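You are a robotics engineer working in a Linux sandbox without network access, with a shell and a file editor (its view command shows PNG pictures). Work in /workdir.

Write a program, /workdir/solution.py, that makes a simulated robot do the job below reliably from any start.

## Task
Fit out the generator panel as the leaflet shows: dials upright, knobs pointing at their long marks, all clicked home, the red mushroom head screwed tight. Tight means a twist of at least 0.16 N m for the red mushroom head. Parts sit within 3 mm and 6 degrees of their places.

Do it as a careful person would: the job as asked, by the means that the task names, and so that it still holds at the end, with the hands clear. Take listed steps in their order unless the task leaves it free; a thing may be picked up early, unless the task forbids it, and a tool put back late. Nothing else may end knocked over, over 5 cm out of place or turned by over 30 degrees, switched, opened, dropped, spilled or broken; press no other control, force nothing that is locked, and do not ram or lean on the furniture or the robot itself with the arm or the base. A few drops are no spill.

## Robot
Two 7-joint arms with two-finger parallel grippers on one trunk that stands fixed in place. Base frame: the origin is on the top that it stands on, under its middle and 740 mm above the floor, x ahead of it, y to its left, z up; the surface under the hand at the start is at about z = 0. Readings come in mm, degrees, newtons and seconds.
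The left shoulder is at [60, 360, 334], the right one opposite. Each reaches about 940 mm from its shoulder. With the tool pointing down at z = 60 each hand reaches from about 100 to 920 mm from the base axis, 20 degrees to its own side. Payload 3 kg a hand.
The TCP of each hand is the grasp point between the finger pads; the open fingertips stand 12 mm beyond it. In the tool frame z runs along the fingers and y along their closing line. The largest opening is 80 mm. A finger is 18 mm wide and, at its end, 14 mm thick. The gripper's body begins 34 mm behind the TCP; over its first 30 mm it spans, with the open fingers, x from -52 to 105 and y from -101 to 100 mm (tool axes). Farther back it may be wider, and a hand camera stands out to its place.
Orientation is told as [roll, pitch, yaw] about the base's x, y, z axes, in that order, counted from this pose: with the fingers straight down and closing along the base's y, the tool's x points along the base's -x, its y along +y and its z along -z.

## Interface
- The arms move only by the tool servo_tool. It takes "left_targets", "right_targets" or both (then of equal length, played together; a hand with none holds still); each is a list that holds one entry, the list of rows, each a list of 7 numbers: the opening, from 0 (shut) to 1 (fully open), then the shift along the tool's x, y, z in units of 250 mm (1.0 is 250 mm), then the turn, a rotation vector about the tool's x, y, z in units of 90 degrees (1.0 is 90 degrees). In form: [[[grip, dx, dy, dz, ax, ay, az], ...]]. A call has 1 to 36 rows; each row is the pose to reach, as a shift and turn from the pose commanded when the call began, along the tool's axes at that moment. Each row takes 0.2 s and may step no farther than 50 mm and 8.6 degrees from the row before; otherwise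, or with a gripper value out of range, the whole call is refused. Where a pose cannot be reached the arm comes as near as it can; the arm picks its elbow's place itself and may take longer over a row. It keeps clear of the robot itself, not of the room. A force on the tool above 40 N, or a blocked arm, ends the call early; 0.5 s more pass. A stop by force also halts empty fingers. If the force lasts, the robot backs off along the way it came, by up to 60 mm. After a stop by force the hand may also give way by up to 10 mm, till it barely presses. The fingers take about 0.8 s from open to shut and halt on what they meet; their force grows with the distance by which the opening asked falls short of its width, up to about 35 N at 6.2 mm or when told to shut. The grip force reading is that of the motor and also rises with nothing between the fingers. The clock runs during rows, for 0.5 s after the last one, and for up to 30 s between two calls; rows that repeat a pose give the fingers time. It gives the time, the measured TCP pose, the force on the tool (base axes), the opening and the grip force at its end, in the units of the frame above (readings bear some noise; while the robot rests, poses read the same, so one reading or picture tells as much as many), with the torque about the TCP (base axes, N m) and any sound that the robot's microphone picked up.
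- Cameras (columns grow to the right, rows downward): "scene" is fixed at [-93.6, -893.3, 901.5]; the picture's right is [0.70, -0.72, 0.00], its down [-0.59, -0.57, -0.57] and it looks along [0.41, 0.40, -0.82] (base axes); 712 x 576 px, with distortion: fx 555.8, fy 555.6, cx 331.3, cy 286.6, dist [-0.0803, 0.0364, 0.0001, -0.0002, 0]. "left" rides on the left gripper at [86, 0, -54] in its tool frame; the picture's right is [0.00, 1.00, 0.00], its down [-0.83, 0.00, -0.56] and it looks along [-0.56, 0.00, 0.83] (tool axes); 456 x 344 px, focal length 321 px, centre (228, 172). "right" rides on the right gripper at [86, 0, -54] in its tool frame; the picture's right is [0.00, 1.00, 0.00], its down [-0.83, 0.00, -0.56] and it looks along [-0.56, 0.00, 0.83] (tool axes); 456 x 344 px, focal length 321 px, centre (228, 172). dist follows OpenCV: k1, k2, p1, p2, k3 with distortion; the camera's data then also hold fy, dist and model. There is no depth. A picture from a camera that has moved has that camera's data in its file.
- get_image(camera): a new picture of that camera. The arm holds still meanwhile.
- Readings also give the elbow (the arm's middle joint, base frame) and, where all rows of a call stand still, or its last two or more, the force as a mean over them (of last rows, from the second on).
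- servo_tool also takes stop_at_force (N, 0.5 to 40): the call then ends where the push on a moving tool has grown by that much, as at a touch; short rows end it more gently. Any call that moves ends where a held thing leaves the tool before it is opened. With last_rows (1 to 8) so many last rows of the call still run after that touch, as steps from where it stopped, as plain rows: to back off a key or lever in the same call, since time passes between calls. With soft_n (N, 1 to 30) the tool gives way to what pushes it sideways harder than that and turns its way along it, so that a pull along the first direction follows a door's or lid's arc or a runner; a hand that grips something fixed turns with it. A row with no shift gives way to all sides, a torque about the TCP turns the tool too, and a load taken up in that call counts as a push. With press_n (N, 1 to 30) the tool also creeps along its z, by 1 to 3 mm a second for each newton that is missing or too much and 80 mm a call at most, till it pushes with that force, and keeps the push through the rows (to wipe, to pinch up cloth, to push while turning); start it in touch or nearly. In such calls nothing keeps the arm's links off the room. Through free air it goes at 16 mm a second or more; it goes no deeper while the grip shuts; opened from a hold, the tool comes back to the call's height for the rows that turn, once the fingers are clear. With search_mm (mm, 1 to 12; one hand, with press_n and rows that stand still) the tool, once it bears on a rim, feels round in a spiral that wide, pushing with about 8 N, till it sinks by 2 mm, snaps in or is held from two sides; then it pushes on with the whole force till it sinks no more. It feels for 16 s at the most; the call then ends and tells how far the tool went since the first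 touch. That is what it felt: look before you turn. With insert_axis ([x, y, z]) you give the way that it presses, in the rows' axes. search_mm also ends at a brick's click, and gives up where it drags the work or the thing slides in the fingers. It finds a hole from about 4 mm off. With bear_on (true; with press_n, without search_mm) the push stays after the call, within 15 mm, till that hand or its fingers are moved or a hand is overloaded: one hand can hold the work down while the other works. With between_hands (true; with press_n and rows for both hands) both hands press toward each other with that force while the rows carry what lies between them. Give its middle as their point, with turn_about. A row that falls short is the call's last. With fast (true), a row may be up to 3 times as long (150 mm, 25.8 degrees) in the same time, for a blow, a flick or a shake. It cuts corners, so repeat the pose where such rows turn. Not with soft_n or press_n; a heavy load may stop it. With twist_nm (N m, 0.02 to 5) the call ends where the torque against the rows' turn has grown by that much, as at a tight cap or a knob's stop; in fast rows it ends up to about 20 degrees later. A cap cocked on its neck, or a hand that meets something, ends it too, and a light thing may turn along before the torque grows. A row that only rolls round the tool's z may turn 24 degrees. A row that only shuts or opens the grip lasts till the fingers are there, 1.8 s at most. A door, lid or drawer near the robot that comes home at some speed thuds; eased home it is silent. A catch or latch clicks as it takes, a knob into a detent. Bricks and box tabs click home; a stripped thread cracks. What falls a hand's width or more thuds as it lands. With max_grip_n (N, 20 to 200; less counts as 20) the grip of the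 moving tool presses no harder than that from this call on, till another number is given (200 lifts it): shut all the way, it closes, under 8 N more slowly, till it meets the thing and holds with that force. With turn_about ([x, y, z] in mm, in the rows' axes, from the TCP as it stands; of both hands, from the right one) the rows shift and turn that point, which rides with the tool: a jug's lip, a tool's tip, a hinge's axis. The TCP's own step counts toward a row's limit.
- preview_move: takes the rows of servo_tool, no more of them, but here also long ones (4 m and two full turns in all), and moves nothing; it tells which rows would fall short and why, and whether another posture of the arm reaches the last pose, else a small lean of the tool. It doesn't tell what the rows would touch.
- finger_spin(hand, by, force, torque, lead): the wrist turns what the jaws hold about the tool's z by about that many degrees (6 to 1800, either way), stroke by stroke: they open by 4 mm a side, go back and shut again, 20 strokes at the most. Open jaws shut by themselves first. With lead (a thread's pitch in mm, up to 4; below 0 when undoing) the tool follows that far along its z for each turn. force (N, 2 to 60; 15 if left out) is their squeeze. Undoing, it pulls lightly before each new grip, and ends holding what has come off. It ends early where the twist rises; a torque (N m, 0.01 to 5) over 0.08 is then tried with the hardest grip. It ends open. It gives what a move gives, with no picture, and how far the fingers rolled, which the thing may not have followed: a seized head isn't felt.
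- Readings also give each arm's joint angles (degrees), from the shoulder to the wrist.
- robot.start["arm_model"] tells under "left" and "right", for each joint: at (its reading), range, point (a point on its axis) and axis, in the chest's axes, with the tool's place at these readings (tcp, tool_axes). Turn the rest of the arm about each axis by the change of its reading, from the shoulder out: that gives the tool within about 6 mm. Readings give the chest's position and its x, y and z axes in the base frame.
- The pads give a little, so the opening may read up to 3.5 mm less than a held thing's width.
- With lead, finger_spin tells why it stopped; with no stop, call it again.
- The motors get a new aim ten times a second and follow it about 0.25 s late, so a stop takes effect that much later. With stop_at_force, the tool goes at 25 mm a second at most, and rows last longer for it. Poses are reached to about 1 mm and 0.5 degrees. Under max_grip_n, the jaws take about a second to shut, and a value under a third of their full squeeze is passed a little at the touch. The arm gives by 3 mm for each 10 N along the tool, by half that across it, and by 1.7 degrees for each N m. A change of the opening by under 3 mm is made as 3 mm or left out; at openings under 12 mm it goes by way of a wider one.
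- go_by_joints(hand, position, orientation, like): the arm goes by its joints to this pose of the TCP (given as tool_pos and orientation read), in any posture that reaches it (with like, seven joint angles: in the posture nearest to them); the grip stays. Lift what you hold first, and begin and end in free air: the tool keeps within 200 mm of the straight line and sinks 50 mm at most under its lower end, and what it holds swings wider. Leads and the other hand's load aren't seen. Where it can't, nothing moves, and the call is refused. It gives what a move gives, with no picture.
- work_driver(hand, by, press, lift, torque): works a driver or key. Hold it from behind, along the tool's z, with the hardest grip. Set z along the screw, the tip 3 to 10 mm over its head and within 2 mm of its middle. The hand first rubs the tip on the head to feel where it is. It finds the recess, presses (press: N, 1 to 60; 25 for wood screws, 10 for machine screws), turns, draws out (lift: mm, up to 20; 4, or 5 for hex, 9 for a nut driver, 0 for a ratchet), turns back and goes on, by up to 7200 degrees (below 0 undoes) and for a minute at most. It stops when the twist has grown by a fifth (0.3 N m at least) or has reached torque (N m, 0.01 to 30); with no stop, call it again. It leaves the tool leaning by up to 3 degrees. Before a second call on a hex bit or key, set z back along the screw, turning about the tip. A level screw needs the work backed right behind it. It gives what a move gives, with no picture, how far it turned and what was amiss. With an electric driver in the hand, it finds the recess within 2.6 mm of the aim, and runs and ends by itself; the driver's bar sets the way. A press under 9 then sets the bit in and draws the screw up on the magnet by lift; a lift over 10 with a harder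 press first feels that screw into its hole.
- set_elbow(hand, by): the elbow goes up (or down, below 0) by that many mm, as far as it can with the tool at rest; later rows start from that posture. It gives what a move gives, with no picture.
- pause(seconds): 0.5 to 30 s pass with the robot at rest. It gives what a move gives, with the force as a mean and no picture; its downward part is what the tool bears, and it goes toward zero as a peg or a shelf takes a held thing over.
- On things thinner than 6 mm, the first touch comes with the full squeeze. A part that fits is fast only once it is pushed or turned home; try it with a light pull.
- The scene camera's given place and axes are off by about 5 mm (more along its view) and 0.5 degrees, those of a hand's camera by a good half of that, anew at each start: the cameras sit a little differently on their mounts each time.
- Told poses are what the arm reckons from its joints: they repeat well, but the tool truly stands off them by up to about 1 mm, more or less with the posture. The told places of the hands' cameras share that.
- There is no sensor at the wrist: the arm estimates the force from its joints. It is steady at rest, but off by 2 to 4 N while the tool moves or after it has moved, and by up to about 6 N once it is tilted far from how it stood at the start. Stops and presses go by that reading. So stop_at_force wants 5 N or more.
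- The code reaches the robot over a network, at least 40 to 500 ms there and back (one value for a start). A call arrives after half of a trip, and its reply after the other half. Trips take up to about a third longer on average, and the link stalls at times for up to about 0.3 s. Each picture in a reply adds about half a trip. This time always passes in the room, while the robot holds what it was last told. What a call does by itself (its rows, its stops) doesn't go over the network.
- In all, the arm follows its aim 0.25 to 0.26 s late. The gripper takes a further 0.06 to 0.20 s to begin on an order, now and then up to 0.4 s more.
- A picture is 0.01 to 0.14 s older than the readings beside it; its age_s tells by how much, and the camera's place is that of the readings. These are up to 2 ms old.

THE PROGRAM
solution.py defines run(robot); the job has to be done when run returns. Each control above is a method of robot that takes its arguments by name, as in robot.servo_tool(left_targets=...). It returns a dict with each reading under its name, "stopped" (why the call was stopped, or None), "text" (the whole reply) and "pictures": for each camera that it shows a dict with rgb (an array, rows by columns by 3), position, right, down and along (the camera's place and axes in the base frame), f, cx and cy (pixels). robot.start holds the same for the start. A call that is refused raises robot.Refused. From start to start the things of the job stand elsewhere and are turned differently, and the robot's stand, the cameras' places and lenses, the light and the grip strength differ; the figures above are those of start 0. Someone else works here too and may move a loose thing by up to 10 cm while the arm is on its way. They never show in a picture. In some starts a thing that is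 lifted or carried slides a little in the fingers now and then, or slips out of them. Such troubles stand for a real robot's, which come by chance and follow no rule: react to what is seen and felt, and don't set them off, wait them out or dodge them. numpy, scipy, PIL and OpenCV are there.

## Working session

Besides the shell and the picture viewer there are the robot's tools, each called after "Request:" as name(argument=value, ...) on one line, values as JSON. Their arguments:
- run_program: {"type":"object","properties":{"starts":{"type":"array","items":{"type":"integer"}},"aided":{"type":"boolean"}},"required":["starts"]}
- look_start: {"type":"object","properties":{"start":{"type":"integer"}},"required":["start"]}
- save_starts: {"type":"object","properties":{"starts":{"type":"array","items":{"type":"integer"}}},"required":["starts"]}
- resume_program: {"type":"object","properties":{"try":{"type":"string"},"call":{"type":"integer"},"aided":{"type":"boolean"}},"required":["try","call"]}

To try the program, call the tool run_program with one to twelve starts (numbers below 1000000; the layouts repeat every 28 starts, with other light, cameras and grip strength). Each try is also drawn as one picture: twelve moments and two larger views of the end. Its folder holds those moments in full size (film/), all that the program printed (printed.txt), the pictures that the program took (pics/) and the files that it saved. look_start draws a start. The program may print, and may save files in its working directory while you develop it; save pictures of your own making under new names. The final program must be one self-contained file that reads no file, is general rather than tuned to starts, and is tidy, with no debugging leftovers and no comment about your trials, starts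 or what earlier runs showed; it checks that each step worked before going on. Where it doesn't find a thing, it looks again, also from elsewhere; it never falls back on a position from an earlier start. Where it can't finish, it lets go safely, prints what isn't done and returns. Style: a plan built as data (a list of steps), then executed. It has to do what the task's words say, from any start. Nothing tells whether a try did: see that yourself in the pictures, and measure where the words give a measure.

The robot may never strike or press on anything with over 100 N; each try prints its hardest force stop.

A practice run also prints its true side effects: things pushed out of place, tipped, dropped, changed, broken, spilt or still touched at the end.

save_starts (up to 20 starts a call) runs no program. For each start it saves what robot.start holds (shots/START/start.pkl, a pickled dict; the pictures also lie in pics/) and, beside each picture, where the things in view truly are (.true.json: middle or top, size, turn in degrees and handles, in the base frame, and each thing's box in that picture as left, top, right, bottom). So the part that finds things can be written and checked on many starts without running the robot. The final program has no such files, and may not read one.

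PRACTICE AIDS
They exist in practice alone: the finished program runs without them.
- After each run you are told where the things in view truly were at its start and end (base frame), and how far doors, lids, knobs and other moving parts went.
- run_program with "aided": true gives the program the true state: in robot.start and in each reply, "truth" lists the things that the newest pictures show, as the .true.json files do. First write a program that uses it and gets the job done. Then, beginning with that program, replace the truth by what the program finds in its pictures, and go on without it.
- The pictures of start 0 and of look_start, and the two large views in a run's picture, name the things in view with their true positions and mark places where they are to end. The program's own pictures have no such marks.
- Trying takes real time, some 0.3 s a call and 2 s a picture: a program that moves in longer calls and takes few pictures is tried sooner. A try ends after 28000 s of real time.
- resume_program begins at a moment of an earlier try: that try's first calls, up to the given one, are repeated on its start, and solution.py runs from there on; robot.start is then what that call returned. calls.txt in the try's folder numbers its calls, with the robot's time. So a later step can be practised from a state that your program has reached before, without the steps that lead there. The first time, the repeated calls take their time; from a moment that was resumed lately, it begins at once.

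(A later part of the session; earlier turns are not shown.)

```bash
cd /workdir; cat src/10_head.py src/20_shapes.py src/30_vision.py
```

```text
"""Fits out the generator panel as its leaflet shows.

Lengths are in mm and angles in degrees, in the robot's base frame unless said otherwise.
"""
import re
from contextlib import suppress
from dataclasses import dataclass, field
from functools import lru_cache, partial

import cv2
import numpy as np
from scipy.optimize import least_squares
from scipy.spatial.transform import Rotation

UP = np.array([0.0, 0.0, 1.0])


# ---------------------------------------------------------------- poses

def turn(axis, degrees):
    return Rotation.from_euler(axis, degrees, degrees=True).as_matrix()


def angle_of(rotation):
    return np.degrees(Rotation.from_matrix(rotation).magnitude())


def wrapped(degrees, period=360):
    return (degrees + period / 2) % period - period / 2


@dataclass(frozen=True)
class Pose:
    p: np.ndarray
    R: np.ndarray

    @staticmethod
    def upright(x, y, z=0.0, yaw=0.0):
        return Pose(np.array([x, y, z], float), turn('z', yaw))

    def __mul__(self, other):
        return Pose(self.p + self.R @ other.p, self.R @ other.R)

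    def __call__(self, points):
        return self.p + np.asarray(points) @ self.R.T

    def inverse(self):
        return Pose(-self.R.T @ self.p, self.R.T)

    def shifted(self, shift):
        return Pose(self.p + shift, self.R)

    def at_height(self, z):
        return Pose(np.array([self.p[0], self.p[1], z]), self.R)

    def nudged(self, change, about=None):
        """The pose after a shift, change[:3], and a turn about a point, change[3:]."""
        about = self.p if about is None else about
        rotation = Rotation.from_rotvec(change[3:], degrees=True).as_matrix()
        return Pose(about + change[:3] + rotation @ (self.p - about), rotation @ self.R)

    @property
    def yaw(self):
        return np.degrees(np.arctan2(self.R[1, 0], self.R[0, 0]))

    @property
    def tilt(self):
        return np.degrees(np.arccos(np.clip(self.R[2, 2], -1, 1)))


# ---------------------------------------------------------------- what the things look like

# Colours, with the brightness of the panel's top as 1, and between which factors the light may scale them.
COLOURS = {
    'table': ((0.85, 0.85, 0.85), 0.65, 1.25), 'panel': ((0.92, 1.0, 0.965), 0.6, 1.15),
    'label': ((0.33, 0.33, 0.33), 0.5, 4.0), 'hole': ((0.1, 0.11, 0.1), 0.2, 6.0),
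    'body': ((0.25, 0.25, 0.25), 0.3, 1.7), 'chrome': ((0.7, 0.7, 0.7), 0.4, 2.2),
    'dial': ((1.3, 1.3, 1.3), 0.88, 1.2), 'strip': ((0.4, 0.4, 0.4), 0.6, 1.6),
    'pointer': ((1.2, 1.2, 1.2), 0.6, 1.2), 'paper': ((1.2, 1.2, 1.2), 0.8, 1.2),
    'black': ((0.33, 0.33, 0.34), 0.5, 1.65), 'grey': ((0.7, 0.72, 0.75), 0.6, 1.2),
    'white': ((1.25, 1.25, 1.25), 0.82, 1.2), 'yellow': ((1.2, 1.0, 0.3), 0.45, 1.3),
    'green': ((0.35, 0.85, 0.48), 0.45, 1.4), 'blue': ((0.31, 0.5, 1.02), 0.5, 1.3),
    'red': ((1.03, 0.31, 0.3), 0.45, 1.3), 'navy': ((0.35, 0.49, 0.82), 0.5, 1.3),
}
CODE = {name: code for code, name in enumerate(COLOURS)}
PALETTE = np.array([colour for colour, _, _ in COLOURS.values()], np.float32)
UNKNOWN = 255


# A shape is a list of convex pieces from the foot up: (colour, lower outline, upper outline).
# Once a part is mounted, its x axis points to the panel's far edge.

def circle(width, z, x=0.0, y=0.0):
    a = np.linspace(0, 2 * np.pi, 32, endpoint=False)
    return np.c_[x + width / 2 * np.cos(a), y + width / 2 * np.sin(a), np.full(len(a), z)]


def oblong(length, width, z, x=0.0, y=0.0):
    return np.array([x, y, z]) + np.array([[1, 1, 0], [-1, 1, 0], [-1, -1, 0], [1, -1, 0]]) * [length / 2, width / 2, 0]


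def square(width, z):
    return oblong(width, width, z)


def stack(outline, colour, *levels):
    """The pieces between successive (width, height) levels."""
    return [(colour, outline(*low), outline(*high)) for low, high in zip(levels, levels[1:])]


def decal(colour, outline):
    return [(colour, outline, outline)]


def meter(colour):
    return (stack(square, 'body', (43.6, 0), (43.6, 30)) + stack(square, colour, (47.6, 30), (47.6, 40.5))
            + decal('dial', square(39.8, 41)) + decal('strip', oblong(9.5, 39.8, 41, x=-15.15)))


def lamp(colour):
    return (stack(circle, 'body', (18, 0), (21.2, 2), (21.2, 24)) + stack(circle, 'chrome', (28.4, 24), (28.4, 28.1))
            + stack(circle, colour, (27, 28.1), (27, 35.1), (22, 36.3), (10, 37.6)))


def button(colour):
    return (stack(square, 'body', (20.8, 0), (20.8, 24)) + stack(square, 'grey', (27.3, 24), (27.3, 34.5))
            + stack(square, colour, (22, 34.5), (22, 37.2)))


def knob(colour):
    return (stack(circle, colour, (29.8, 0), (29.8, 2.9)) + stack(circle, colour, (25.7, 2.9), (24.1, 18.8))
            + decal('pointer', oblong(11.2, 2.55, 18.8, x=7.3)))


def collar(colour):
    return stack(circle, colour, (48.2, 0), (48.2, 9)) + decal('grey', circle(22.8, 9))


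def mushroom(colour):
    return (stack(circle, colour, (21.4, 0), (21.4, 10.5))
            + stack(circle, colour, (39.2, 10.5), (39.2, 21), (34, 23), (22, 25)))


@dataclass(frozen=True)
class Kind:
    """A kind of part. Heights on the part count from its foot, `entry` and `home` from the panel's top."""
    draw: callable
    size: float          # its greatest width
    height: float
    width: float         # where the fingers hold it
    finger_tips: tuple   # the height that they reach down to, and the highest at which they still hold
    square: bool
    symmetry: float      # the turn after which it looks the same; 0 if it is round
    entry: float         # where its foot meets the place
    home: float          # where its foot ends
    fastening: str
    leans: tuple         # of the hand that mounts it: the least, the best, the most


METER = Kind(meter, 48, 41, 47.5, (32.5, 36), True, 360, 0, -30, 'click', (0, 14, 30))
LAMP = Kind(lamp, 29, 38, 27, (26.5, 28.5), False, 0, 0, -24, 'click', (0, 21, 40))
BUTTON = Kind(button, 28, 38, 27.2, (26.5, 28.5), True, 90, 0, -24, 'click', (0, 25, 40))
KNOB = Kind(knob, 30, 19, 24.5, (5.5, 12), False, 360, 13, 1, 'click', (0, 25, 40))
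COLLAR = Kind(collar, 48, 9, 47, (2.5, 5.5), False, 0, 24, 0, 'loose', (-10, 0, 20))
MUSHROOM = Kind(mushroom, 40, 26, 39, (9, 15), False, 0, 24, 15, 'thread', (0, 0, 0))


@dataclass(eq=False)
class Part:
    name: str
    kind: Kind
    colour: str
    place: tuple         # on the panel's top, from its middle: toward the far edge, toward the left
    pose: Pose = None    # where it is believed to be
    lost: bool = False   # whether it has to be looked for again
    mounted: bool = False
    shape: list = field(init=False)

    def __post_init__(self):
        self.shape = self.kind.draw(self.colour)


def leaflet_steps():
    """The job, in the order of the leaflet's steps."""
    return [
        Part('black meter', METER, 'black', (60, 108)),
        Part('grey meter', METER, 'grey', (60, 34)),
        Part('white meter', METER, 'white', (60, -40)),
        Part('yellow collar', COLLAR, 'yellow', STUD_PLACE),
        Part('red mushroom head', MUSHROOM, 'red', STUD_PLACE),
        Part('white lamp', LAMP, 'white', (-5, 116)),
        Part('yellow lamp', LAMP, 'yellow', (-5, 58)),
        Part('green lamp', LAMP, 'green', (-5, 0)),
        Part('blue lamp', LAMP, 'blue', (-5, -58)),
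        Part('red lamp', LAMP, 'red', (-5, -116)),
        Part('green button', BUTTON, 'green', (-62, 116)),
        Part('red button', BUTTON, 'red', (-62, 58)),
        Part('black button', BUTTON, 'black', (-62, 0)),
        Part('black knob', KNOB, 'black', (-62, -58)),
        Part('blue knob', KNOB, 'navy', (-62, -116)),
    ]


# The panel, from the middle of its top.
PANEL_HEIGHT = 50.0
STUD_PLACE = (60, -112)
PANEL_BOX = [('body', oblong(200, 300, -PANEL_HEIGHT), oblong(200, 300, 0))] + decal('panel', oblong(200, 300, 0))
PANEL_PRINT = sum(
    [decal('hole', oblong(45, 45, 0, 60, y)) + decal('label', oblong(9.5, 48, 0.5, 29.3, y)) for y in (108, 34, -40)]
    + [decal('hole', circle(22.3, 0, -5, y)) + decal('label', oblong(9.5, 48, 0.5, -26.3, y))
       + decal('label', oblong(9.5, 48, 0.5, -84.4, y)) for y in (116, 58, 0, -58, -116)]
    + [decal('hole', oblong(22.3, 22.3, 0, -62, y)) for y in (116, 58, 0)], [])
PANEL_LUGS = [('chrome', oblong(26, 24, -PANEL_HEIGHT, 0, y), oblong(26, 24, 8 - PANEL_HEIGHT, 0, y)) for y in (-161, 161)]
SHAFT = stack(circle, 'chrome', (6, 0), (6, 13))
STUD = stack(circle, 'body', (21.6, 0), (21.6, 13.3), (17, 15.3)) + stack(circle, 'chrome', (8.2, 15.3), (8.2, 23))

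# The leaflet's sheet, from the middle of its lower edge: x runs up its slope.
LEAFLET_SLOPE = 60.0
LEAFLET_SHEET = decal('paper', oblong(305, 420, 0, 152.5))
LEAFLET_PRINT = decal('table', oblong(325, 440, 0, 152.5)) + LEAFLET_SHEET + sum(
    (decal(colour, oblong(length, width, 0, x, y)) for colour, x, y, length, width in (
        ('table', 290, 70, 18, 265), ('strip', 230, 135, 60, 100), ('table', 220, 0, 50, 70),
        ('table', 210, -108, 45, 80), ('table', 122, 160, 45, 80), ('table', 130, 0, 50, 80),
        ('table', 130, -133, 50, 80), ('table', 45, 155, 62, 95), ('strip', 52, 0, 62, 100),
        ('strip', 48, -133, 68, 105))), [])


# ---------------------------------------------------------------- pictures

def unlikeness(image, colour, dim, bright):
    """How far each pixel is from a colour in any light from dim to bright, up to a limit."""
    light = np.clip((image * colour).sum(-1) / (colour * colour).sum(-1), dim, bright)
    rest = image - light[..., None] * colour
    if colour.ndim == 1 and np.ptp(colour) > 0.2:
        hue = colour - colour.mean()
        rest = image - np.clip(image @ hue / (hue @ hue), dim, bright)[..., None] * colour
        rest = 1.4 * (rest - np.clip(rest.mean(-1, keepdims=True), -0.2, 0.4))
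    return np.minimum(np.linalg.norm(rest, axis=2), 0.25)


class View:
    """A picture and its camera. `mount` is the shift and turn by which the camera sits off its given place."""

    def __init__(self, picture, mount=np.zeros(6), white=160.0):
        self.picture = picture
        self.image = picture['rgb'].astype(np.float32) / np.float32(white)
        self.size = self.image.shape[1::-1]
        self.unlikeness = {}
        self.remount(mount)

    def remount(self, mount):
        given = Rotation.from_matrix([self.picture[k] for k in ('right', 'down', 'along')]).as_matrix()
        self.origin = self.picture['position'] + mount[:3] @ given
        self.axes = Rotation.from_rotvec(mount[3:], degrees=True).as_matrix() @ given

    def project(self, points):
        local = (points - self.origin) @ self.axes.T
        flat = local[..., :2] / np.maximum(local[..., 2:], 1.0)
        k1, k2 = self.picture.get('dist', (0, 0))[:2]
        r2 = np.minimum((flat ** 2).sum(-1, keepdims=True), 2.0)
        return flat * (1 + k1 * r2 + k2 * r2 ** 2) * self.picture['f'] + self.centre

    def cast(self, pixels, z):
        """Where the rays through these pixels meet the level z."""
        flat = (np.asarray(pixels) - self.centre) / self.picture['f']
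        rays = flat @ self.axes[:2] + self.axes[2]
        return self.origin + rays * (z - self.origin[2]) / rays[..., 2:]

    @property
    def centre(self):
        return np.array([self.picture['cx'], self.picture['cy']]) - 0.5

    def inside(self, pixels, margin=0):
        return ((pixels >= margin) & (pixels <= np.subtract(self.size, 1 + margin))).all(-1)

    def unlike(self, code):
        if code not in self.unlikeness:
            self.unlikeness[code] = unlikeness(self.image, PALETTE[code], *list(COLOURS.values())[code][1:])
        return self.unlikeness[code]

    def sample(self, pixels):
        """Colours at a two-dimensional array of pixel places."""
        pixels = pixels.astype(np.float32)
        return cv2.remap(self.image, pixels[..., 0], pixels[..., 1], cv2.INTER_CUBIC, borderMode=cv2.BORDER_REPLICATE)


def faces(view, shape, pose):
    """The outlines that a shape shows, the farthest first: (colour code, corners in the shape's axes)."""
    eye = pose.inverse()(view.origin)[2]
    shown = []
    below = [piece for piece in shape if piece[1][0, 2] <= eye]
    above = [piece for piece in shape if piece[1][0, 2] > eye and piece[1] is not piece[2]]
    for colour, low, high in above[::-1] + below:
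        corners = np.vstack([low, high])
        hull = cv2.convexHull(view.project(pose(corners)).astype(np.float32), returnPoints=False)
        shown.append((CODE[colour], corners[hull[:, 0]]))
    return shown


def paint(canvas, view, shape, pose, code=None, scale=1, corner=(0, 0)):
    """Draws a shape's colour codes, or one code all over it, on a canvas that begins at the pixel `corner`."""
    for own, corners in faces(view, shape, pose):
        pixels = (view.project(pose(corners)) - corner + 0.5) * scale - 0.5
        cv2.fillConvexPoly(canvas, np.round(pixels * 16).astype(np.int32), own if code is None else code, shift=4)
    return canvas


def cover(view, things, margin=0):
    """The pixels that these (shape, pose) pairs take up."""
    canvas = np.zeros(view.size[::-1], np.uint8)
    for shape, pose in things:
        paint(canvas, view, shape, pose, 1)
    return cv2.dilate(canvas, np.ones((2 * margin + 1,) * 2, np.uint8)) > 0


def find_edges(view, shape, pose, reach, hidden=None):
    """Looks for a shape's edges within `reach` pixels of where the pose puts them.

    Gives the points of the shape that were found, their pixels, the edges' normals and how many were looked for.
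    """
    fine = 4
    canvas = paint(np.zeros(np.multiply(view.size[::-1], fine), np.uint8), view, shape, pose, scale=fine)
    points, normals, codes = [], [], []
    for code, corners in faces(view, shape, pose):
        pixels = view.project(pose(corners))
        steps = np.roll(pixels, -1, 0) - pixels
        lengths = np.linalg.norm(steps, axis=1) + 1e-9
        along = np.r_[0, np.cumsum(lengths)]
        places = np.arange(1.0, along[-1], 2.0)
        side = np.searchsorted(along, places) - 1
        share = ((places - along[side]) / lengths[side])[:, None]
        points.append(corners[side] * (1 - share) + np.roll(corners, -1, 0)[side] * share)
        normals.append((steps / lengths[:, None])[side, ::-1] * [1, -1])
        codes.append(np.full(len(side), code))
    points, normals, codes = np.vstack(points), np.vstack(normals), np.concatenate(codes)
    pixels = view.project(pose(points))
    keep = view.inside(pixels, reach + 2)
    if hidden is not None:
        keep[keep] = ~hidden[tuple(np.round(pixels[keep]).astype(int).T[::-1])]
    points, normals, codes, pixels = points[keep], normals[keep], codes[keep], pixels[keep]
    inner, outer = (canvas[tuple(np.round((pixels + way * normals + 0.5) * fine - 0.5).astype(int).T[::-1])]
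                    for way in (-0.6, 0.6))
    keep = (inner == codes) & (outer != codes)
    points, normals, pixels, inner, outer = points[keep], normals[keep], pixels[keep], inner[keep], outer[keep]
    if not len(points):
        return points, pixels, normals, 0
    offsets = np.arange(-reach - 0.75, reach + 0.76, 0.25)
    profiles = view.sample(pixels[:, None] + normals[:, None] * offsets[:, None])
    slopes = profiles[:, 4:] - profiles[:, :-4]
    beyond = np.where(outer[:, None] == CODE['table'], profiles[:, -1], PALETTE[outer])
    contrast = beyond - PALETTE[inner]
    contrast -= 0.6 * contrast.mean(1, keepdims=True)
    strength = np.einsum('nsc,nc->ns', slopes, contrast / (np.linalg.norm(contrast, axis=1, keepdims=True) + 1e-6))
    rows, best = np.arange(len(points)), strength[:, 1:-1].argmax(1) + 1
    before, peak, after = (strength[rows, best + k] for k in (-1, 0, 1))
    found = (peak > 0.04) & (peak >= before) & (peak >= after)
    offset = offsets[best + 2] + 0.125 * (before - after) / np.minimum(before - 2 * peak + after, -1e-6)
    return points[found], (pixels + normals * offset[:, None])[found], normals[found], len(points)


def edge_errors(view, pose, edges):
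    points, pixels, normals, _ = edges
    return ((view.project(pose(points)) - pixels) * normals).sum(1)


def softened(errors):
    """Errors in pixels, shrunk so that the large ones count less."""
    return errors * np.sqrt(2 / (1 + np.hypot(1, errors / 0.4)))


def fit(view, shape, posed, spread, hidden=None, reaches=(3, 2, 1.5, 1.5), guess=None, finder=find_edges):
    """Fits a shape to a picture. `posed` makes a pose from numbers that lie about `spread` round zero.

    Gives the numbers and the share of the shape's edges that the picture bears out.
    """
    spread = np.asarray(spread, float)
    numbers = np.zeros(len(spread)) if guess is None else guess
    for reach in reaches:
        edges = finder(view, shape, posed(numbers), reach, hidden)
        if len(edges[0]) < 12:
            return numbers, 0.0
        numbers = least_squares(lambda x: np.r_[softened(edge_errors(view, posed(x), edges)), x / spread], numbers,
                                x_scale=spread, max_nfev=12).x
    return numbers, (abs(edge_errors(view, posed(numbers), edges)) < 0.9).sum() / edges[3]
```

```bash
cd /workdir; cat src/35_find.py src/40_reach.py
```

```text
# ---------------------------------------------------------------- finding the panel and the leaflet

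def find_print(view, shape, poses, slack, step=2.5):
    """Finds a flat print in the planes of these poses, up to `slack` off each; gives its likeness and pose."""
    corners = np.vstack([outline for _, outline, _ in shape])[:, :2]
    low, high = corners.min(0), corners.max(0)
    pattern = np.zeros((high - low).astype(int), np.float32)
    for colour, outline, _ in shape:
        cv2.fillConvexPoly(pattern, np.round(outline[:, :2] - low).astype(np.int32)[:, ::-1],
                           float(PALETTE[CODE[colour], 1]))
    pattern = cv2.resize(pattern, None, fx=1 / step, fy=1 / step, interpolation=cv2.INTER_AREA)
    pad = (np.array(slack) / step).astype(int)
    xs, ys = (low[k] + step * (np.arange(-pad[k], pattern.shape[k] + pad[k]) + 0.5) for k in (0, 1))
    grid = np.stack(np.meshgrid(xs, ys, [0.0], indexing='ij'), -1)[:, :, 0]
    grey = cv2.GaussianBlur(view.image[..., 1], (0, 0), 0.8)
    best = (-1.0, None)
    for pose in poses:
        pixels = view.project(pose(grid)).astype(np.float32)
        flat = cv2.remap(grey, pixels[..., 0], pixels[..., 1], cv2.INTER_LINEAR, borderValue=float(grey.mean()))
        _, likeness, _, (column, row) = cv2.minMaxLoc(cv2.matchTemplate(flat, pattern, cv2.TM_CCOEFF_NORMED))
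        if likeness > best[0]:
            best = (likeness, Pose(pose([*(np.array([row, column]) - pad) * step, 0]), pose.R))
    return best


def find_panel(view):
    poses = [Pose.upright(330, -350, PANEL_HEIGHT, yaw) for yaw in np.arange(-30, 30.1, 1.5)]
    likeness, pose = find_print(view, PANEL_BOX[1:] + PANEL_PRINT, poses, (160, 350))
    return pose if likeness > 0.55 else None


def find_leaflet(view, panel):
    slope = Pose(np.zeros(3), turn('y', -LEAFLET_SLOPE))
    poses = [panel.at_height(0) * Pose.upright(x, 0, 0, yaw) * slope
             for x in range(105, 250, 5) for yaw in range(-16, 17, 2)]
    likeness, pose = find_print(view, LEAFLET_PRINT, poses, (5, 300), step=5)
    return pose if likeness > 0.45 else None


def panel_edges(view, shape, panel, reach, hidden):
    """The edges of the labels and the near rims of the holes; a far rim blends into the hole's wall."""
    points, pixels, normals, sought = find_edges(view, shape, panel, reach, hidden)
    keep = (points[:, 2] > 0.1) | (((view.project(view.origin - 100 * UP) - pixels) * normals).sum(1) > 0)
    return points[keep], pixels[keep], normals[keep], sought - (~keep).sum()


def calibrate(views, hidden, panel, doubt):
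    """The panel's pose and the camera's mount that agree best with several pictures, and the error left."""
    def posed(numbers):
        for view in views:
            view.remount(numbers[3:])
        return panel.nudged(np.r_[numbers[:2], 0, 0, 0, numbers[2]])

    def errors(numbers):
        pose = posed(numbers)
        return np.concatenate([edge_errors(view, pose, edges) for view, edges in zip(views, found)])

    spread = np.array([doubt, doubt, doubt / 7, 1, 1, 1.5, 0.1, 0.1, 0.1])
    numbers = np.zeros(9)
    for reach in (9, 7, 5, 3, 2):
        pose = posed(numbers)
        found = [panel_edges(view, PANEL_PRINT, pose, reach, mask) for view, mask in zip(views, hidden)]
        numbers = least_squares(lambda x: np.r_[errors(x), x / spread], numbers, loss='soft_l1', f_scale=0.4,
                                x_scale='jac', max_nfev=20).x
    return posed(numbers), numbers[3:], np.median(abs(errors(numbers)))


def light_on_panel(views, panel):
    """The pixel value of a neutral grey that is as bright as the panel's top."""
    bare = panel([[x, y, 0] for x in (-45, -5, 15) for y in (-140, -87, -29, 29, 87, 140)])
    shades = np.vstack([view.sample(view.project(bare)[None])[0][view.inside(view.project(bare))] for view in views])
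    return np.median(shades, 0) / PALETTE[CODE['panel']]


# ---------------------------------------------------------------- finding the parts

@dataclass
class Sighting:
    part: Part
    pose: Pose
    evidence: float      # mm^2 of the picture that the part explains, weighted by how well
    seen: float = 0.0    # the share of the part that is in sight

    def convinces(self, strictness):
        return self.evidence > 0.06 * strictness * self.seen * self.part.kind.size ** 2


def disc(width):
    return cv2.getStructuringElement(cv2.MORPH_ELLIPSE, (int(width) | 1,) * 2)


class Search:
    """Looks for parts in one picture, given the colour codes that are expected there without them."""

    def __init__(self, view, expected):
        self.view = view
        self.gains = {}
        self.scale = view.picture['f'] / max(view.origin[2], 150)
        self.clutter = self.find_clutter(expected == CODE['table'])
        self.hidden = (expected == UNKNOWN) | self.clutter
        table = (expected == CODE['table']) & ~self.clutter
        self.background = unlikeness(view.image, self.local_colour(table), 0.75, 1.08)
        self.bare = table & (self.background < 0.06)
        self.background[cv2.dilate(table.astype(np.uint8), disc(5)) == 0] = 1
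        for code in set(np.unique(expected)) - {CODE['table'], UNKNOWN}:
            near = cv2.dilate((expected == code).astype(np.uint8), disc(5)) > 0
            self.background[near] = np.minimum(self.background, view.unlike(code))[near]

    def find_clutter(self, open_ground):
        """The pixels of things that are neither the table nor small enough to be a part."""
        image = self.view.image
        strange = (np.ptp(image, axis=2) > 0.1) & open_ground
        strange = cv2.morphologyEx(strange.astype(np.uint8), cv2.MORPH_OPEN, disc(3))
        solid = cv2.morphologyEx(strange, cv2.MORPH_CLOSE, disc(12 * self.scale))
        large = cv2.erode(solid, disc(65 * self.scale), borderValue=0)
        clutter = np.zeros_like(solid)
        for outline in cv2.findContours(solid, cv2.RETR_EXTERNAL, cv2.CHAIN_APPROX_SIMPLE)[0]:
            patch = cv2.drawContours(np.zeros_like(solid), [outline], 0, 1, -1)
            if (patch & large).any():
                clutter |= patch
        return clutter > 0

    def local_colour(self, table):
        """The table's colour at each pixel, with what stands on it smoothed away."""
        small = cv2.resize(self.view.image, None, fx=0.25, fy=0.25, interpolation=cv2.INTER_AREA)
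        shown = cv2.resize(table.astype(np.float32), small.shape[1::-1], interpolation=cv2.INTER_AREA) > 0.99
        shown &= (np.ptp(small, axis=2) < 0.1) & (small[..., 1] > 0.3)
        blur = cv2.GaussianBlur(np.dstack([small, shown]) * shown[..., None], (0, 0), 6 * self.scale)
        around = (blur[..., :3] + 1e-5 * PALETTE[CODE['table']]) / (blur[..., 3:] + 1e-5)
        filled = np.clip(np.where(shown[..., None], small, around) * 160, 0, 255).astype(np.uint8)
        return cv2.resize(cv2.medianBlur(filled, int(22 * self.scale) | 1).astype(np.float32) / 160, self.view.size)

    def gain(self, code):
        """How much better a colour explains each pixel than the background does."""
        if code not in self.gains:
            self.gains[code] = np.where(self.hidden, np.float32(0), self.background - self.view.unlike(code))
        return self.gains[code]

    def rule_out(self, things):
        """Hides what these (shape, pose) pairs explain from all further searches."""
        self.hidden = self.hidden | cover(self.view, things, int(3 * self.scale))
        self.gains = {}

    def hints(self, part, colours, z, most):
        """The places at the level z where the picture shows a patch of these colours, about the part's size."""
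        size = int(part.kind.size * 0.8 * self.view.picture['f'] / (self.view.origin[2] - z)) | 1
        gain = np.maximum(np.max([self.gain(CODE[colour]) for colour in colours], 0), 0)
        patch = cv2.GaussianBlur(gain, (0, 0), size / 3.5) - cv2.blur(gain, (3 * size, 3 * size))
        rows, columns = np.nonzero((patch > 0.015) & (patch == cv2.dilate(patch, np.ones((size, size), np.uint8))))
        order = np.argsort(-patch[rows, columns])[:most]
        return self.view.cast(np.c_[columns, rows][order], z)

    def match(self, part, pose, slack):
        """Slides the part, posed so, by up to `slack` mm to where it explains the picture best."""
        view = self.view
        middle = pose([0, 0, part.kind.height / 2])
        scale = view.picture['f'] / np.linalg.norm(middle - view.origin)
        pad, rim = int(slack * scale) + 1, int(3 * scale) + 1
        pixels = view.project(pose(np.vstack([np.vstack(piece[1:]) for piece in part.shape])))
        corner = np.floor(pixels.min(0)).astype(int) - rim
        size = np.ceil(pixels.max(0)).astype(int) + rim + 1 - corner
        if not view.inside(view.project(middle)) or size.max() > 300:
            return Sighting(part, pose, 0.0)
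        codes = paint(np.zeros(size[::-1], np.uint8), view, part.shape, pose, corner=corner)
        around = cv2.dilate(codes, np.ones((2 * rim + 1,) * 2, np.uint8)) > 0

        def window(image, margin):
            shift = np.float32([[1, 0, margin - corner[0]], [0, 1, margin - corner[1]]])
            return cv2.warpAffine(image, shift, tuple(map(int, size + 2 * margin)), flags=cv2.INTER_NEAREST)

        total, own = 0, window(self.gain(CODE[part.colour]), pad)
        for code in np.unique(codes[around]):
            gain = window(self.gain(code), pad) if code else np.float32(0)
            gain = gain - np.maximum(own - np.maximum(gain, 0), 0)
            total = total + cv2.matchTemplate(gain, ((codes == code) & around).astype(np.float32), cv2.TM_CCORR)
        _, best, _, place = cv2.minMaxLoc(total)
        moved = view.cast(view.project(middle) + place - pad, middle[2])
        seen = window((~self.hidden).astype(np.uint8), 0)[codes > 0].mean()
        return Sighting(part, pose.shifted(moved - middle), best / scale ** 2, seen)

    def standing(self, part, z=0.0):
        """Sightings of a part that stands upright at the level z."""
        kind = part.kind
        colours = ('dial',) if kind is METER else (part.colour,)
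        sightings = []
        for x, y, _ in self.hints(part, colours, z + kind.height, most=6):
            yaws = np.arange(0, kind.symmetry, 15) if kind.square else [0]
            best = max((self.match(part, Pose.upright(x, y, z, yaw), 12) for yaw in yaws), key=evidence_of)
            if best.evidence > 0.02 * kind.size ** 2:
                yaws = np.arange(0, 360, 10) if kind is KNOB else best.pose.yaw + np.array([-5, 0, 5]) * kind.square
                best = max((self.match(part, Pose.upright(*best.pose.p, yaw), 2) for yaw in set(yaws)), key=evidence_of)
                sightings.append(self.refined(best))
        return sightings

    def refined(self, sighting):
        """The sighting after a fit of its edges; the fewer of them are found, the less it counts."""
        def posed(numbers):
            return sighting.pose.nudged(np.r_[numbers[:2], 0, 0, 0, numbers[2]])

        spread = (3, 3, 8 if sighting.part.kind.symmetry else 0.01)
        numbers, share = fit(self.view, sighting.part.shape, posed, spread, self.hidden, reaches=(2, 1.5))
        if sighting.part.kind is METER:
            share *= self.rim_likeness(sighting.part, posed(numbers))
        return Sighting(sighting.part, posed(numbers), sighting.evidence * share, sighting.seen)

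    def rim_likeness(self, part, pose):
        """Meters differ by the shade of their rims, which is judged against their dials."""
        rim, dial = (np.median(self.view.sample(self.view.project(pose(points))[None])[..., 1]) for points in (
            np.vstack([oblong(44, width, 40.5) for width in (10, 30)] + [oblong(width, 44, 40.5) for width in (10, 30)]),
            np.vstack([oblong(length, width, 41, x=5) for length in (4, 24) for width in (12, 32)])))
        shade = PALETTE[CODE[part.colour], 1] / PALETTE[CODE['dial'], 1]
        return np.exp(-((rim / max(dial, 0.1) - shade) / 0.2) ** 2)


def evidence_of(sighting):
    return sighting.evidence


def weighed(sighting, searches):
    """The sighting with the evidence of all the pictures that show its place."""
    matches = [search.match(sighting.part, sighting.pose, 2) for search in searches]
    matches = [search.refined(match) for search, match in zip(searches, matches) if match.seen > 0.6]
    return Sighting(sighting.part, sighting.pose, np.mean([match.evidence for match in matches] or [0]), sighting.seen)


def share_out(sightings):
    """Gives each part its best sighting, and each place to the part that explains it best."""
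    chosen = []
    for sighting in sorted(sightings, key=evidence_of, reverse=True):
        clash = any(other.part is sighting.part or np.linalg.norm(other.pose.p - sighting.pose.p)
                    < (other.part.kind.size + sighting.part.kind.size) * 0.5 for other in chosen)
        if not clash:
            chosen.append(sighting)
    return chosen


# ---------------------------------------------------------------- the robot's shape and reach

TOOL_DOWN = np.diag([-1.0, 1.0, -1.0])
FULL_OPENING = 80.0
HOVER = 160.0            # the height at which the hands travel
APPROACH = 55.0          # the last stretch to a grasp, which is straight down
CAMERA = Pose(np.array([86.0, 0, -54]), turn('y', -34.2))     # in the tool's axes, looking along its z


def tool_pose(position, yaw, lean, roll=0.0):
    """With no yaw the camera is on the robot's side of the hand; a lean then points the fingers at the robot."""
    return Pose(np.array(position, float), turn('ZXY', (yaw, roll, lean)) @ TOOL_DOWN)


def block(x, y, z):
    return [('body', *(oblong(x[1] - x[0], y[1] - y[0], level, np.mean(x), np.mean(y)) for level in z))]


def fingers(opening):
    """The fingers' shape, in the tool's axes."""
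    return sum((block((-half, half), sorted([side * opening / 2, side * (opening / 2 + thick)]), z)
                for side in (-1, 1) for half, thick, z in ((9, 14, (-6, 12)), (10, 20, (-14, -6)), (11, 27, (-34, -14)))),
               [])


HAND = (block((-17, 17), (-102, 102), (-100, -34)) + block((-21, 21), (-65, 65), (-100, -34))
        + block((-28, 28), (-45, 45), (-100, -60)) + block((-52, -20), (-17, 17), (-80, -44))
        + block((86, 102), (-13, 13), (-82, -47)) + block((76, 109), (-13, 13), (-73, -56))
        + block((28, 76), (-4, 4), (-95, -70)) + block((-42, 42), (-42, 42), (-170, -107)))


def skin(shape, gap=6.0):
    """Points all over the sides and the ends of a shape's pieces."""
    points = []
    for _, low, high in shape:
        corners = np.vstack([low, high])
        ticks = [np.linspace(a, b, int(np.ceil((b - a) / gap)) + 1) for a, b in zip(corners.min(0), corners.max(0))]
        grid = np.stack(np.meshgrid(*ticks), -1).reshape(-1, 3)
        points.append(grid[(np.isclose(grid, corners.min(0)) | np.isclose(grid, corners.max(0))).any(1)])
    return np.vstack(points)


HAND_SKIN = skin(HAND)


class Chain:
    """An arm's kinematics, for many postures at once."""

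    def __init__(self, start, side):
        model = start['arm_model'][side]
        chest = Pose(np.array(start['chest position'], float), np.array(start['chest axes'], float).T)
        self.at, (self.low, self.high) = np.array(model['at']), np.array(model['range']).T
        self.points, axes = chest(model['point']), model['axis'] @ chest.R.T
        self.axes = axes / np.linalg.norm(axes, axis=1, keepdims=True)
        self.tool = Pose(chest(model['tcp']), Rotation.from_matrix(chest.R @ np.transpose(model['tool_axes'])).as_matrix())
        self.base = self.points[0] * [1, 1, 0]
        self.way = np.sign(self.axes[0, 2])

    def forward(self, joints):
        """The tool's positions and axes, and a point and the axis of every joint."""
        R, shift, points, axes = np.tile(np.eye(3), (len(joints), 1, 1)), 0, [], []
        for point, axis, change in zip(self.points, self.axes, (joints - self.at).T):
            points.append(R @ point + shift)
            axes.append(R @ axis)
            R = R @ Rotation.from_rotvec(change[:, None] * axis, degrees=True).as_matrix()
            shift = points[-1] - R @ point
        return R @ self.tool.p + shift, R @ self.tool.R, np.stack(points, 1), np.stack(axes, 1)

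    def bearing(self, positions):
        return np.degrees(np.arctan2(*(positions - self.base)[..., 1::-1].T))

    def above(self, positions):
        """Where the hand hovers over these positions: near its base it has to draw back as it rises."""
        outward = (positions - self.base) * [1, 1, 0]
        distance = np.linalg.norm(outward, axis=-1, keepdims=True)
        raised = positions + UP * np.maximum(HOVER - positions[..., 2:], 0)
        return raised + outward / distance * 0.4 * np.maximum(260 - distance, 0)

    def inverse(self, positions, R, joints=None):
        """Joints that reach these poses with the elbow up, and how many degrees they leave to the nearest limit."""
        if joints is None:
            bearing, yaw = self.bearing(positions), np.degrees(np.arctan2(-R[:, 0, 1], R[:, 1, 1]))
            joints = np.tile([0.0, 0, 0, 140, 0, 50, 0], (len(R), 1))
            joints[:, 0], joints[:, 6] = self.way * bearing, self.way * (bearing - yaw)
        joints, free = joints.copy(), [0, 1, 3, 4, 5, 6]
        for _ in range(20):
            tool, axes_now, points, axes = self.forward(joints)
            miss = np.c_[positions - tool, 200 * Rotation.from_matrix(R @ axes_now.transpose(0, 2, 1)).as_rotvec()]
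            J = np.concatenate([np.cross(axes, tool[:, None] - points), 200 * axes], 2)[:, free]
            step = np.degrees(np.linalg.solve(J @ J.transpose(0, 2, 1) + 25 * np.eye(6), J @ miss[..., None])[..., 0])
            joints[:, free] += step * np.minimum(1, 25 / (abs(step).max(1, keepdims=True) + 1e-9))
        middle = (self.low + self.high) / 2
        joints = wrapped(joints - middle) + middle
        room = np.minimum(joints - self.low, self.high - joints).min(1)
        return joints, np.where(np.linalg.norm(miss, axis=1) < 0.5, room, -1)


# ---------------------------------------------------------------- what stands in the way

class Ground:
    """How high things stand over each cell of the table."""
    CELL = 2.0
    CORNER = np.array([-200.0, -950.0])
    CELLS = (500, 750)
    MARGINS = ((3, 4.0), (6, 1.0), (9, 0.0))     # a gap in mm, and the cost of having no wider one

    def __init__(self, things, clutter):
        self.height = clutter * np.float32(30)
        for shape, pose in things:
            for _, low, high in shape:
                corners = pose(np.vstack([low, high]))
                hull = cv2.convexHull(self.cells(corners)[:, ::-1].astype(np.int32))
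                left, top, width, length = cv2.boundingRect(hull)
                window = self.height[top:top + length, left:left + width]
                piece = cv2.fillConvexPoly(np.zeros_like(window), hull - (left, top), float(corners[:, 2].max()))
                np.maximum(window, piece, out=window)
        self.grown = {}

    @classmethod
    def cells(cls, points):
        return np.clip(np.round((points[..., :2] - cls.CORNER) / cls.CELL).astype(int), 0, np.subtract(cls.CELLS, 1))

    @classmethod
    def middles(cls):
        return np.dstack([np.indices(cls.CELLS).transpose(1, 2, 0) * cls.CELL + cls.CORNER, np.zeros(cls.CELLS)])

    def gap(self, points, margin):
        """How far points are above whatever stands within `margin` of them."""
        if margin not in self.grown:
            self.grown[margin] = cv2.dilate(self.height, disc(2 * margin / self.CELL + 1))
        cells = self.cells(points)
        return points[..., 2] - self.grown[margin][cells[..., 0], cells[..., 1]]

    def hand_cost(self, positions, R, opening):
        """What it costs that the hand, posed so, comes close to things; infinite where it comes too close."""
        cost, clear = np.full(len(R), np.inf), np.arange(len(R))
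        tips = skin(fingers(opening), 4.0)
        for margin, price in self.MARGINS:
            for points, least in ((HAND_SKIN[::9], margin * 0.8), (tips, 1), (HAND_SKIN, margin * 0.8)):
                placed = positions[clear, None] + points @ R[clear].transpose(0, 2, 1)
                clear = clear[self.gap(placed, margin).min(1) > least]
            cost[clear] = price
        return cost

    def arm_clear(self, chain, joints):
        """Whether the forearm and the wrist keep off things."""
        points = chain.forward(joints)[2]
        links = [points[:, 3] + share * (points[:, 4] - points[:, 3]) for share in (0.6, 0.7, 0.8, 0.9, 1)]
        return self.gap(np.stack(links + [points[:, 6] * 0.5 + points[:, 4] * 0.5], 1), 58).min(1) > 58


def reach_costs(chain, ground, poses, opening):
    """What each pose costs an arm that comes down to it from above; infinite where it cannot."""
    positions, R = np.array([pose.p for pose in poses]), np.array([pose.R for pose in poses])
    cost = np.concatenate([ground.hand_cost(positions[k:k + 500], R[k:k + 500], opening) for k in range(0, len(R), 500)])
    clear = np.isfinite(cost)
    if clear.any():
        positions, R = positions[clear], R[clear]
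        hover = chain.above(positions)
        joints, room = chain.inverse(positions, R)
        fine, twist = ground.arm_clear(chain, joints), abs(joints[:, 4])
        for level in (positions + UP * np.clip(HOVER - positions[:, 2:], 0, APPROACH), hover):
            joints, more_room = chain.inverse(level, R, joints)
            room, twist = np.minimum(room, more_room), np.maximum(twist, abs(joints[:, 4]))
        cost[clear] += np.where(fine & (room > 1), (twist / 40) ** 2 + 4 / np.maximum(room, 1), np.inf)
    return cost
```

```bash
cd /workdir; cat src/50_arm.py src/55_scene.py
```

```text
# ---------------------------------------------------------------- moving an arm

class Trouble(Exception):
    """Something did not go as planned."""


class GiveUp(Exception):
    """A step cannot be finished."""


class Arm:
    """One arm with its hand and camera. `readings` holds the robot's latest reply, which the arms share."""

    def __init__(self, robot, side, readings):
        self.robot, self.side, self.readings = robot, side, readings
        self.chain = Chain(robot.start, side)
        self.asked = min(self.opening, FULL_OPENING)
        self.mount, self.white, self.calibrated = np.zeros(6), 160.0, False
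        self.part, self.held = None, None     # what the hand holds, and its pose in the tool's axes
        self.failures = []                    # tool poses that the arm did not get to

    @property
    def pose(self):
        R = turn('xyz', self.readings[self.side + '_orientation']) @ TOOL_DOWN
        return Pose(np.array(self.readings[self.side + '_tool_pos'], float), R)

    @property
    def opening(self):
        return self.readings[self.side + '_gripper_width']

    @property
    def joints(self):
        return np.array(self.readings[self.side + '_joint angles'], float)

    @property
    def force(self):
        return np.array(self.readings[self.side + '_contact_force'], float)

    def call(self, control, **arguments):
        try:
            reply = getattr(self.robot, control)(**arguments)
        except self.robot.Refused as refusal:
            raise Trouble(f'{control} was refused: {refusal}') from None
        self.readings.update(reply)
        return reply

    def rows(self, poses, step):
        """The rows that take the tool through these poses along straight lines, `step` mm a row."""
        changes = [np.zeros(6)]
        for pose in poses:
            change = self.pose.inverse() * pose
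            goal = np.r_[change.p, Rotation.from_matrix(change.R).as_rotvec(degrees=True)]
            distance, angle = np.linalg.norm((goal - changes[-1]).reshape(2, 3), axis=1)
            count = int(np.clip(np.ceil(max(distance / step, angle / 7)), 1, 34 // len(poses)))
            changes += list(np.linspace(changes[-1], goal, count + 1)[1:])
        return [[self.asked / FULL_OPENING, *(change / np.repeat([250, 90], 3)).tolist()] for change in changes[1:]]

    def play(self, rows, **options):
        return self.call('servo_tool', **{self.side + '_targets': [rows]}, **options)

    def move(self, *poses, step=25.0, rest=0, **options):
        rows = self.rows(poses, step)
        return self.play(rows + rows[-1:] * rest, **options)

    def roll(self, degrees, **options):
        """Turns the tool about its own axis."""
        count = int(np.ceil(abs(degrees) / 18))
        return self.play([[self.asked / FULL_OPENING, 0, 0, 0, 0, 0, degrees * (k + 1) / count / 90] for k in range(count)],
                         **options)

    def off(self, pose):
        """How far the tool is from a pose, in mm and degrees."""
        return np.linalg.norm(self.pose.p - pose.p), angle_of(self.pose.R.T @ pose.R)

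    def arrive(self, pose, **options):
        """Moves through what should be free air."""
        reply = self.move(pose, **options)
        distance, angle = self.off(pose)
        if reply['stopped'] or distance > 4 or angle > 3:
            raise Trouble(f'the {self.side} hand stopped {distance:.0f} mm short: {reply["stopped"]}')

    def can_reach(self, pose):
        reply = self.call('preview_move', **{self.side + '_targets': [self.rows([pose], 25)]})
        return 'every row is in reach' in reply['text']

    def costs(self, ground, poses, opening):
        """What each of these tool poses costs, dearer near those where the arm has failed."""
        cost = reach_costs(self.chain, ground, poses, opening)
        for failure in self.failures:
            near = np.linalg.norm([pose.p - failure.p for pose in poses], axis=1) < 20
            turned = Rotation.from_matrix([failure.R.T @ pose.R for pose in poses]).magnitude()
            cost += 12 * near * np.exp(-(np.degrees(turned) / 15) ** 2)
        return cost

    def joints_for(self, pose):
        joints, room = self.chain.inverse(pose.p[None], pose.R[None])
        if room[0] < 0:
            raise Trouble(f'the {self.side} arm cannot reach {pose.p.round()}')
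        return joints[0]

    def swing(self, pose):
        """Goes to a pose by the joints, which keeps the arm in the posture that was planned."""
        reply = self.call('go_by_joints', hand=self.side, position=pose.p.tolist(), like=self.joints_for(pose).tolist(),
                          orientation=Rotation.from_matrix(pose.R @ TOOL_DOWN).as_euler('xyz', degrees=True).tolist())
        distance, angle = self.off(pose)
        if reply['stopped'] or distance > 6 or angle > 4:
            raise Trouble(f'the {self.side} arm stopped {distance:.0f} mm short: {reply["stopped"]}')

    def rise(self):
        """Straight up from among the things, then on to the travelling height."""
        if self.pose.p[2] < HOVER - 10:
            self.move(self.pose.shifted(UP * min(APPROACH, HOVER - self.pose.p[2])),
                      Pose(self.chain.above(self.pose.p), self.pose.R), step=18)

    def set_opening(self, opening):
        if abs(opening - self.asked) > 1:
            self.asked = float(min(opening, FULL_OPENING))
            self.move(self.pose)

    def holds(self, part):
        return -4 < self.opening - part.kind.width < 4

    def look(self):
        return View(self.call('get_image', camera=self.side)['pictures'][self.side], self.mount, self.white)


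# ---------------------------------------------------------------- what is known of the table

ARM_FOOT = stack(circle, 'body', (180, 0), (130, 140), (130, 400))
ARM_KEEP_OUT = stack(circle, 'body', (200, 0), (200, 146)) + stack(circle, 'body', (130, 146), (130, 420))
MAST = stack(circle, 'body', (130, 0), (130, 900))
LEAFLET_STAND = sum((block((x, 200), (-213, 213), (0, min(266, (x + 5) * 1.73))) for x in range(-3, 156, 4)), [])


class Scene:
    def __init__(self, parts, arms):
        self.parts, self.arms = parts, arms
        self.panel = self.leaflet = None
        self.bare = np.zeros(Ground.CELLS, bool)        # seen as bare table
        self.clutter = np.zeros(Ground.CELLS, bool)     # seen under something that is not part of the job
        self.table = []                                 # points that are sure to be on the table

    def home(self, part, panel=None):
        """The pose in which a part is to end."""
        return (panel or self.panel) * Pose.upright(*part.place, part.kind.home)

    def loose(self):
        held = [arm.part for arm in self.arms]
        return [part for part in self.parts if not part.mounted and part not in held]

    def placed(self, parts):
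        return [(part.shape, part.pose) for part in parts if part.pose is not None]

    def on_panel(self, without=None):
        """The stud, the shafts and what has been mounted, but for the place of one part."""
        posts = [(SHAFT if part.kind is KNOB else STUD, self.panel * Pose.upright(*part.place)) for part in self.parts
                 if part.kind in (KNOB, COLLAR) and (without is None or part.place != without.place)]
        return posts + [([piece for piece in part.shape if piece[2][0, 2] + part.kind.home > 0], part.pose)
                        for part in self.parts if part.mounted and part is not without]

    def ground(self, without=None, ignoring=()):
        """What the hands have to keep clear of while they handle one part."""
        things = [(ARM_KEEP_OUT, Pose.upright(*arm.chain.base)) for arm in self.arms] + [(MAST, Pose.upright(0, 0))]
        if self.panel is not None:
            things += [(PANEL_BOX + PANEL_LUGS, self.panel)] + self.on_panel(without)
        if self.leaflet is not None:
            things.append((LEAFLET_STAND, Pose.upright(*self.leaflet.p, self.leaflet.yaw)))
        things += self.placed(part for part in self.loose() if part is not without and part not in ignoring)
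        return Ground(things, self.clutter & ~self.bare)

    def in_the_way(self, view, arm):
        """The pixels where the hand, its load, or what stands on the panel may hide the panel's top."""
        things = [(fingers(arm.opening), arm.pose)] + self.on_panel()
        return cover(view, things + ([(arm.part.shape, arm.pose * arm.held)] if arm.part else []), 5)

    def search(self, view, arm):
        """Prepares a search for the loose parts in a picture."""
        expected = paint(np.zeros(view.size[::-1], np.uint8), view, PANEL_LUGS, self.panel, UNKNOWN)
        paint(expected, view, PANEL_BOX, self.panel)
        paint(expected, view, PANEL_BOX[1:], self.panel, UNKNOWN)
        others = [(ARM_FOOT[:1], Pose.upright(*each.chain.base)) for each in self.arms]
        others += [(stack(circle, 'body', (130, 0), (130, 120)), Pose.upright(0, 0)), (LEAFLET_SHEET, self.leaflet)]
        expected[cover(view, others, 3) | self.in_the_way(view, arm)] = UNKNOWN
        return Search(view, expected)

    def chart(self, search):
        """Notes where a picture shows bare table, and where clutter."""
        pixels = search.view.project(Ground.middles()).astype(np.float32)
        for cells, shown in ((self.bare, search.bare), (self.clutter, search.clutter)):
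            cells |= cv2.remap(shown.astype(np.uint8), pixels[..., 0], pixels[..., 1], cv2.INTER_NEAREST) > 0

    def review(self, search):
        """Brings the loose parts' poses up to date from one picture; gives the parts that it shows."""
        known = [search.refined(search.match(part, part.pose, 5)) for part in self.loose() if part.pose is not None]
        known = [sighting for sighting in known if sighting.seen > 0.6 and sighting.convinces(0.5)]
        search.rule_out((sighting.part.shape, sighting.pose) for sighting in known)
        others = [part for part in self.loose() if part not in [sighting.part for sighting in known]]
        moved = [sighting for part in others for sighting in search.standing(part)
                 if sighting.seen > 0.9 and sighting.convinces(1.2)
                 and (part.lost or part.pose is None or np.linalg.norm(sighting.pose.p - part.pose.p) < 130)]
        shown = known + share_out(moved)
        for sighting in shown:
            if sighting.seen > 0.8:
                sighting.part.pose, sighting.part.lost = sighting.pose, False
        return [sighting.part for sighting in shown]

    def free_spots(self, part, count):
        """Bare places on the table, well clear of everything, where the right arm grasps at ease."""
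        hull = cv2.convexHull(Ground.cells(np.array(self.table))[:, ::-1].astype(np.int32))
        free = (cv2.fillConvexPoly(np.zeros(Ground.CELLS, np.uint8), hull, 1) > 0) & (self.ground(part).height == 0)
        room = cv2.distanceTransform(free.astype(np.uint8), cv2.DIST_L2, 5) * Ground.CELL - part.kind.size / 2
        seen = cv2.blur(self.bare.astype(np.float32), (25, 25))
        middles = Ground.middles()
        distance = np.linalg.norm(middles - self.arms[0].chain.base, axis=2)
        room[np.linalg.norm(middles - part.pose.p, axis=2) < 70] = 0
        merit = np.where((room > 15) & (seen > 0.8), np.minimum(room, 80) - 0.5 * abs(distance - 380), -np.inf)
        spots = []
        while len(spots) < count and np.isfinite(merit.max()):
            spots.append(middles[np.unravel_index(merit.argmax(), merit.shape)])
            merit[np.linalg.norm(middles - spots[-1], axis=2) < 60] = -np.inf
        return spots


# ---------------------------------------------------------------- choosing grasps

YAW_STEP = 7.5
YAWS = np.arange(0, 360, YAW_STEP)
LEANS = np.arange(-25.0, 60.1, 5)
RELAY_COST = {'right': 9.0, 'left': 11.0}


@dataclass(frozen=True)
class Manner:
    """How a grasp departs from the plain one. The part comes into line with the fingers as they shut."""
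    roll: float = 0.0
    skew: float = 0.0
    lift: float = 0.0

    @property
    def cost(self):
        return abs(self.roll) / 5 + abs(self.skew) / 8 + abs(self.lift) / 3

    def opening(self, kind):
        return kind.width * (1 + np.sin(np.radians(abs(self.skew)))) + 9 + abs(self.roll) / 4

    def suits(self, kind):
        tip = kind.finger_tips[0] + self.lift + kind.width / 2 * np.sin(np.radians(abs(self.roll)))
        return tip <= kind.finger_tips[1] and (kind.square or not self.skew)


PLAIN = Manner()
MANNERS = sorted((Manner(roll, skew, lift) for roll in (0, 8, -8, 14, -14) for skew in (0, 15, -15)
                  for lift in (0, -2, 3)), key=lambda manner: manner.cost)


@dataclass
class Grasp:
    cost: float
    arm: Arm = None
    tool: Pose = None        # in the part's axes, before the fingers shut
    held: Pose = None        # the part in the tool's axes, once they have
    opening: float = 0.0
    direct: bool = False     # whether the part goes on to the panel in this grasp


def tool_on(kind, yaw, lean, manner=PLAIN):
    """The tool's pose in the axes of an upright part."""
    lowest = 12 * np.cos(np.radians(lean)) + 9 * abs(np.sin(np.radians(lean)))
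    return tool_pose([0, 0, kind.finger_tips[0] + lowest + manner.lift], yaw + manner.skew, lean, manner.roll)


@lru_cache(maxsize=None)
def tools_on(kind, manner, any_yaw):
    usable = np.flatnonzero((YAWS % 90 == 0) | any_yaw)
    return usable, [tool_on(kind, YAWS[k], lean, manner) for k in usable for lean in LEANS]


def grasp_costs(arm, ground, kind, pose, manner=PLAIN, any_yaw=False):
    """The costs of all grasps of an upright part at this pose, by yaw and lean."""
    usable, tools = tools_on(kind, manner, any_yaw or not kind.square)
    cost = np.full((len(YAWS), len(LEANS)), np.inf)
    cost[usable] = arm.costs(ground, [pose * tool for tool in tools], manner.opening(kind)).reshape(len(usable), -1)
    return cost


def alike(kind):
    """The turns about its axis that leave a part looking the same."""
    return np.arange(0, 360, kind.symmetry or YAW_STEP)


def mounting_costs(scene, ground, part):
    """What it costs to mount a part with each grasp, turned as suits that grasp best."""
    least, best, most = part.kind.leans
    cost = grasp_costs(scene.arms[0], ground, part.kind, scene.home(part))
    cost = np.min([np.roll(cost, int(round(yaw / YAW_STEP)), 0) for yaw in alike(part.kind)], 0)
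    return cost + np.where((LEANS >= least) & (LEANS <= most), ((LEANS - best) / 12) ** 2, np.inf)


def awkwardness(scene, part, spot, yaws):
    """How ill a part, set down at a spot with these yaws, stands for the right arm to mount it from there."""
    chain, home = scene.arms[0].chain, scene.home(part)
    ideal = home.yaw + chain.bearing(spot) - chain.bearing(home.p)
    return np.minimum((wrapped(yaws - ideal, 90 if part.kind.square else part.kind.symmetry or 1) / 25) ** 2, 8)


def relay_costs(scene, ground, arm, part):
    """What it costs an arm to set a part down in a better place with each grasp."""
    cost = np.full((len(YAWS), len(LEANS)), np.inf)
    for spot in scene.free_spots(part, 3):
        there = grasp_costs(arm, ground, part.kind, Pose.upright(*spot), any_yaw=True)
        for k, extra in enumerate(awkwardness(scene, part, spot, YAWS)):
            cost = np.minimum(cost, np.roll(there, -k, 0) + extra)
    return cost + RELAY_COST[arm.side] + (LEANS / 35) ** 2


def choose_grasp(scene, part, ignoring=(), direct=True):
    """The cheapest grasp by which a part gets on to the panel, or else to a place from which it can."""
    ground, kind = scene.ground(part, ignoring), part.kind
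    best = Grasp(np.inf)

    def cheapest(arm, manner, onward, is_direct):
        if best.cost <= onward.min() + manner.cost or not manner.suits(kind):
            return best
        cost = grasp_costs(arm, ground, kind, part.pose, manner) + onward + manner.cost
        k, j = np.unravel_index(cost.argmin(), cost.shape)
        held = tool_on(kind, YAWS[k], LEANS[j], Manner(lift=manner.lift)).inverse()
        found = Grasp(cost[k, j], arm, tool_on(kind, YAWS[k], LEANS[j], manner), held, manner.opening(kind), is_direct)
        return found if found.cost < best.cost else best

    if direct:
        best = cheapest(scene.arms[0], PLAIN, mounting_costs(scene, ground, part), True)
    for arm in scene.arms:
        if best.cost > RELAY_COST[arm.side]:
            onward = relay_costs(scene, ground, arm, part)
            for manner in MANNERS:
                best = cheapest(arm, manner, onward, False)
    return best
```

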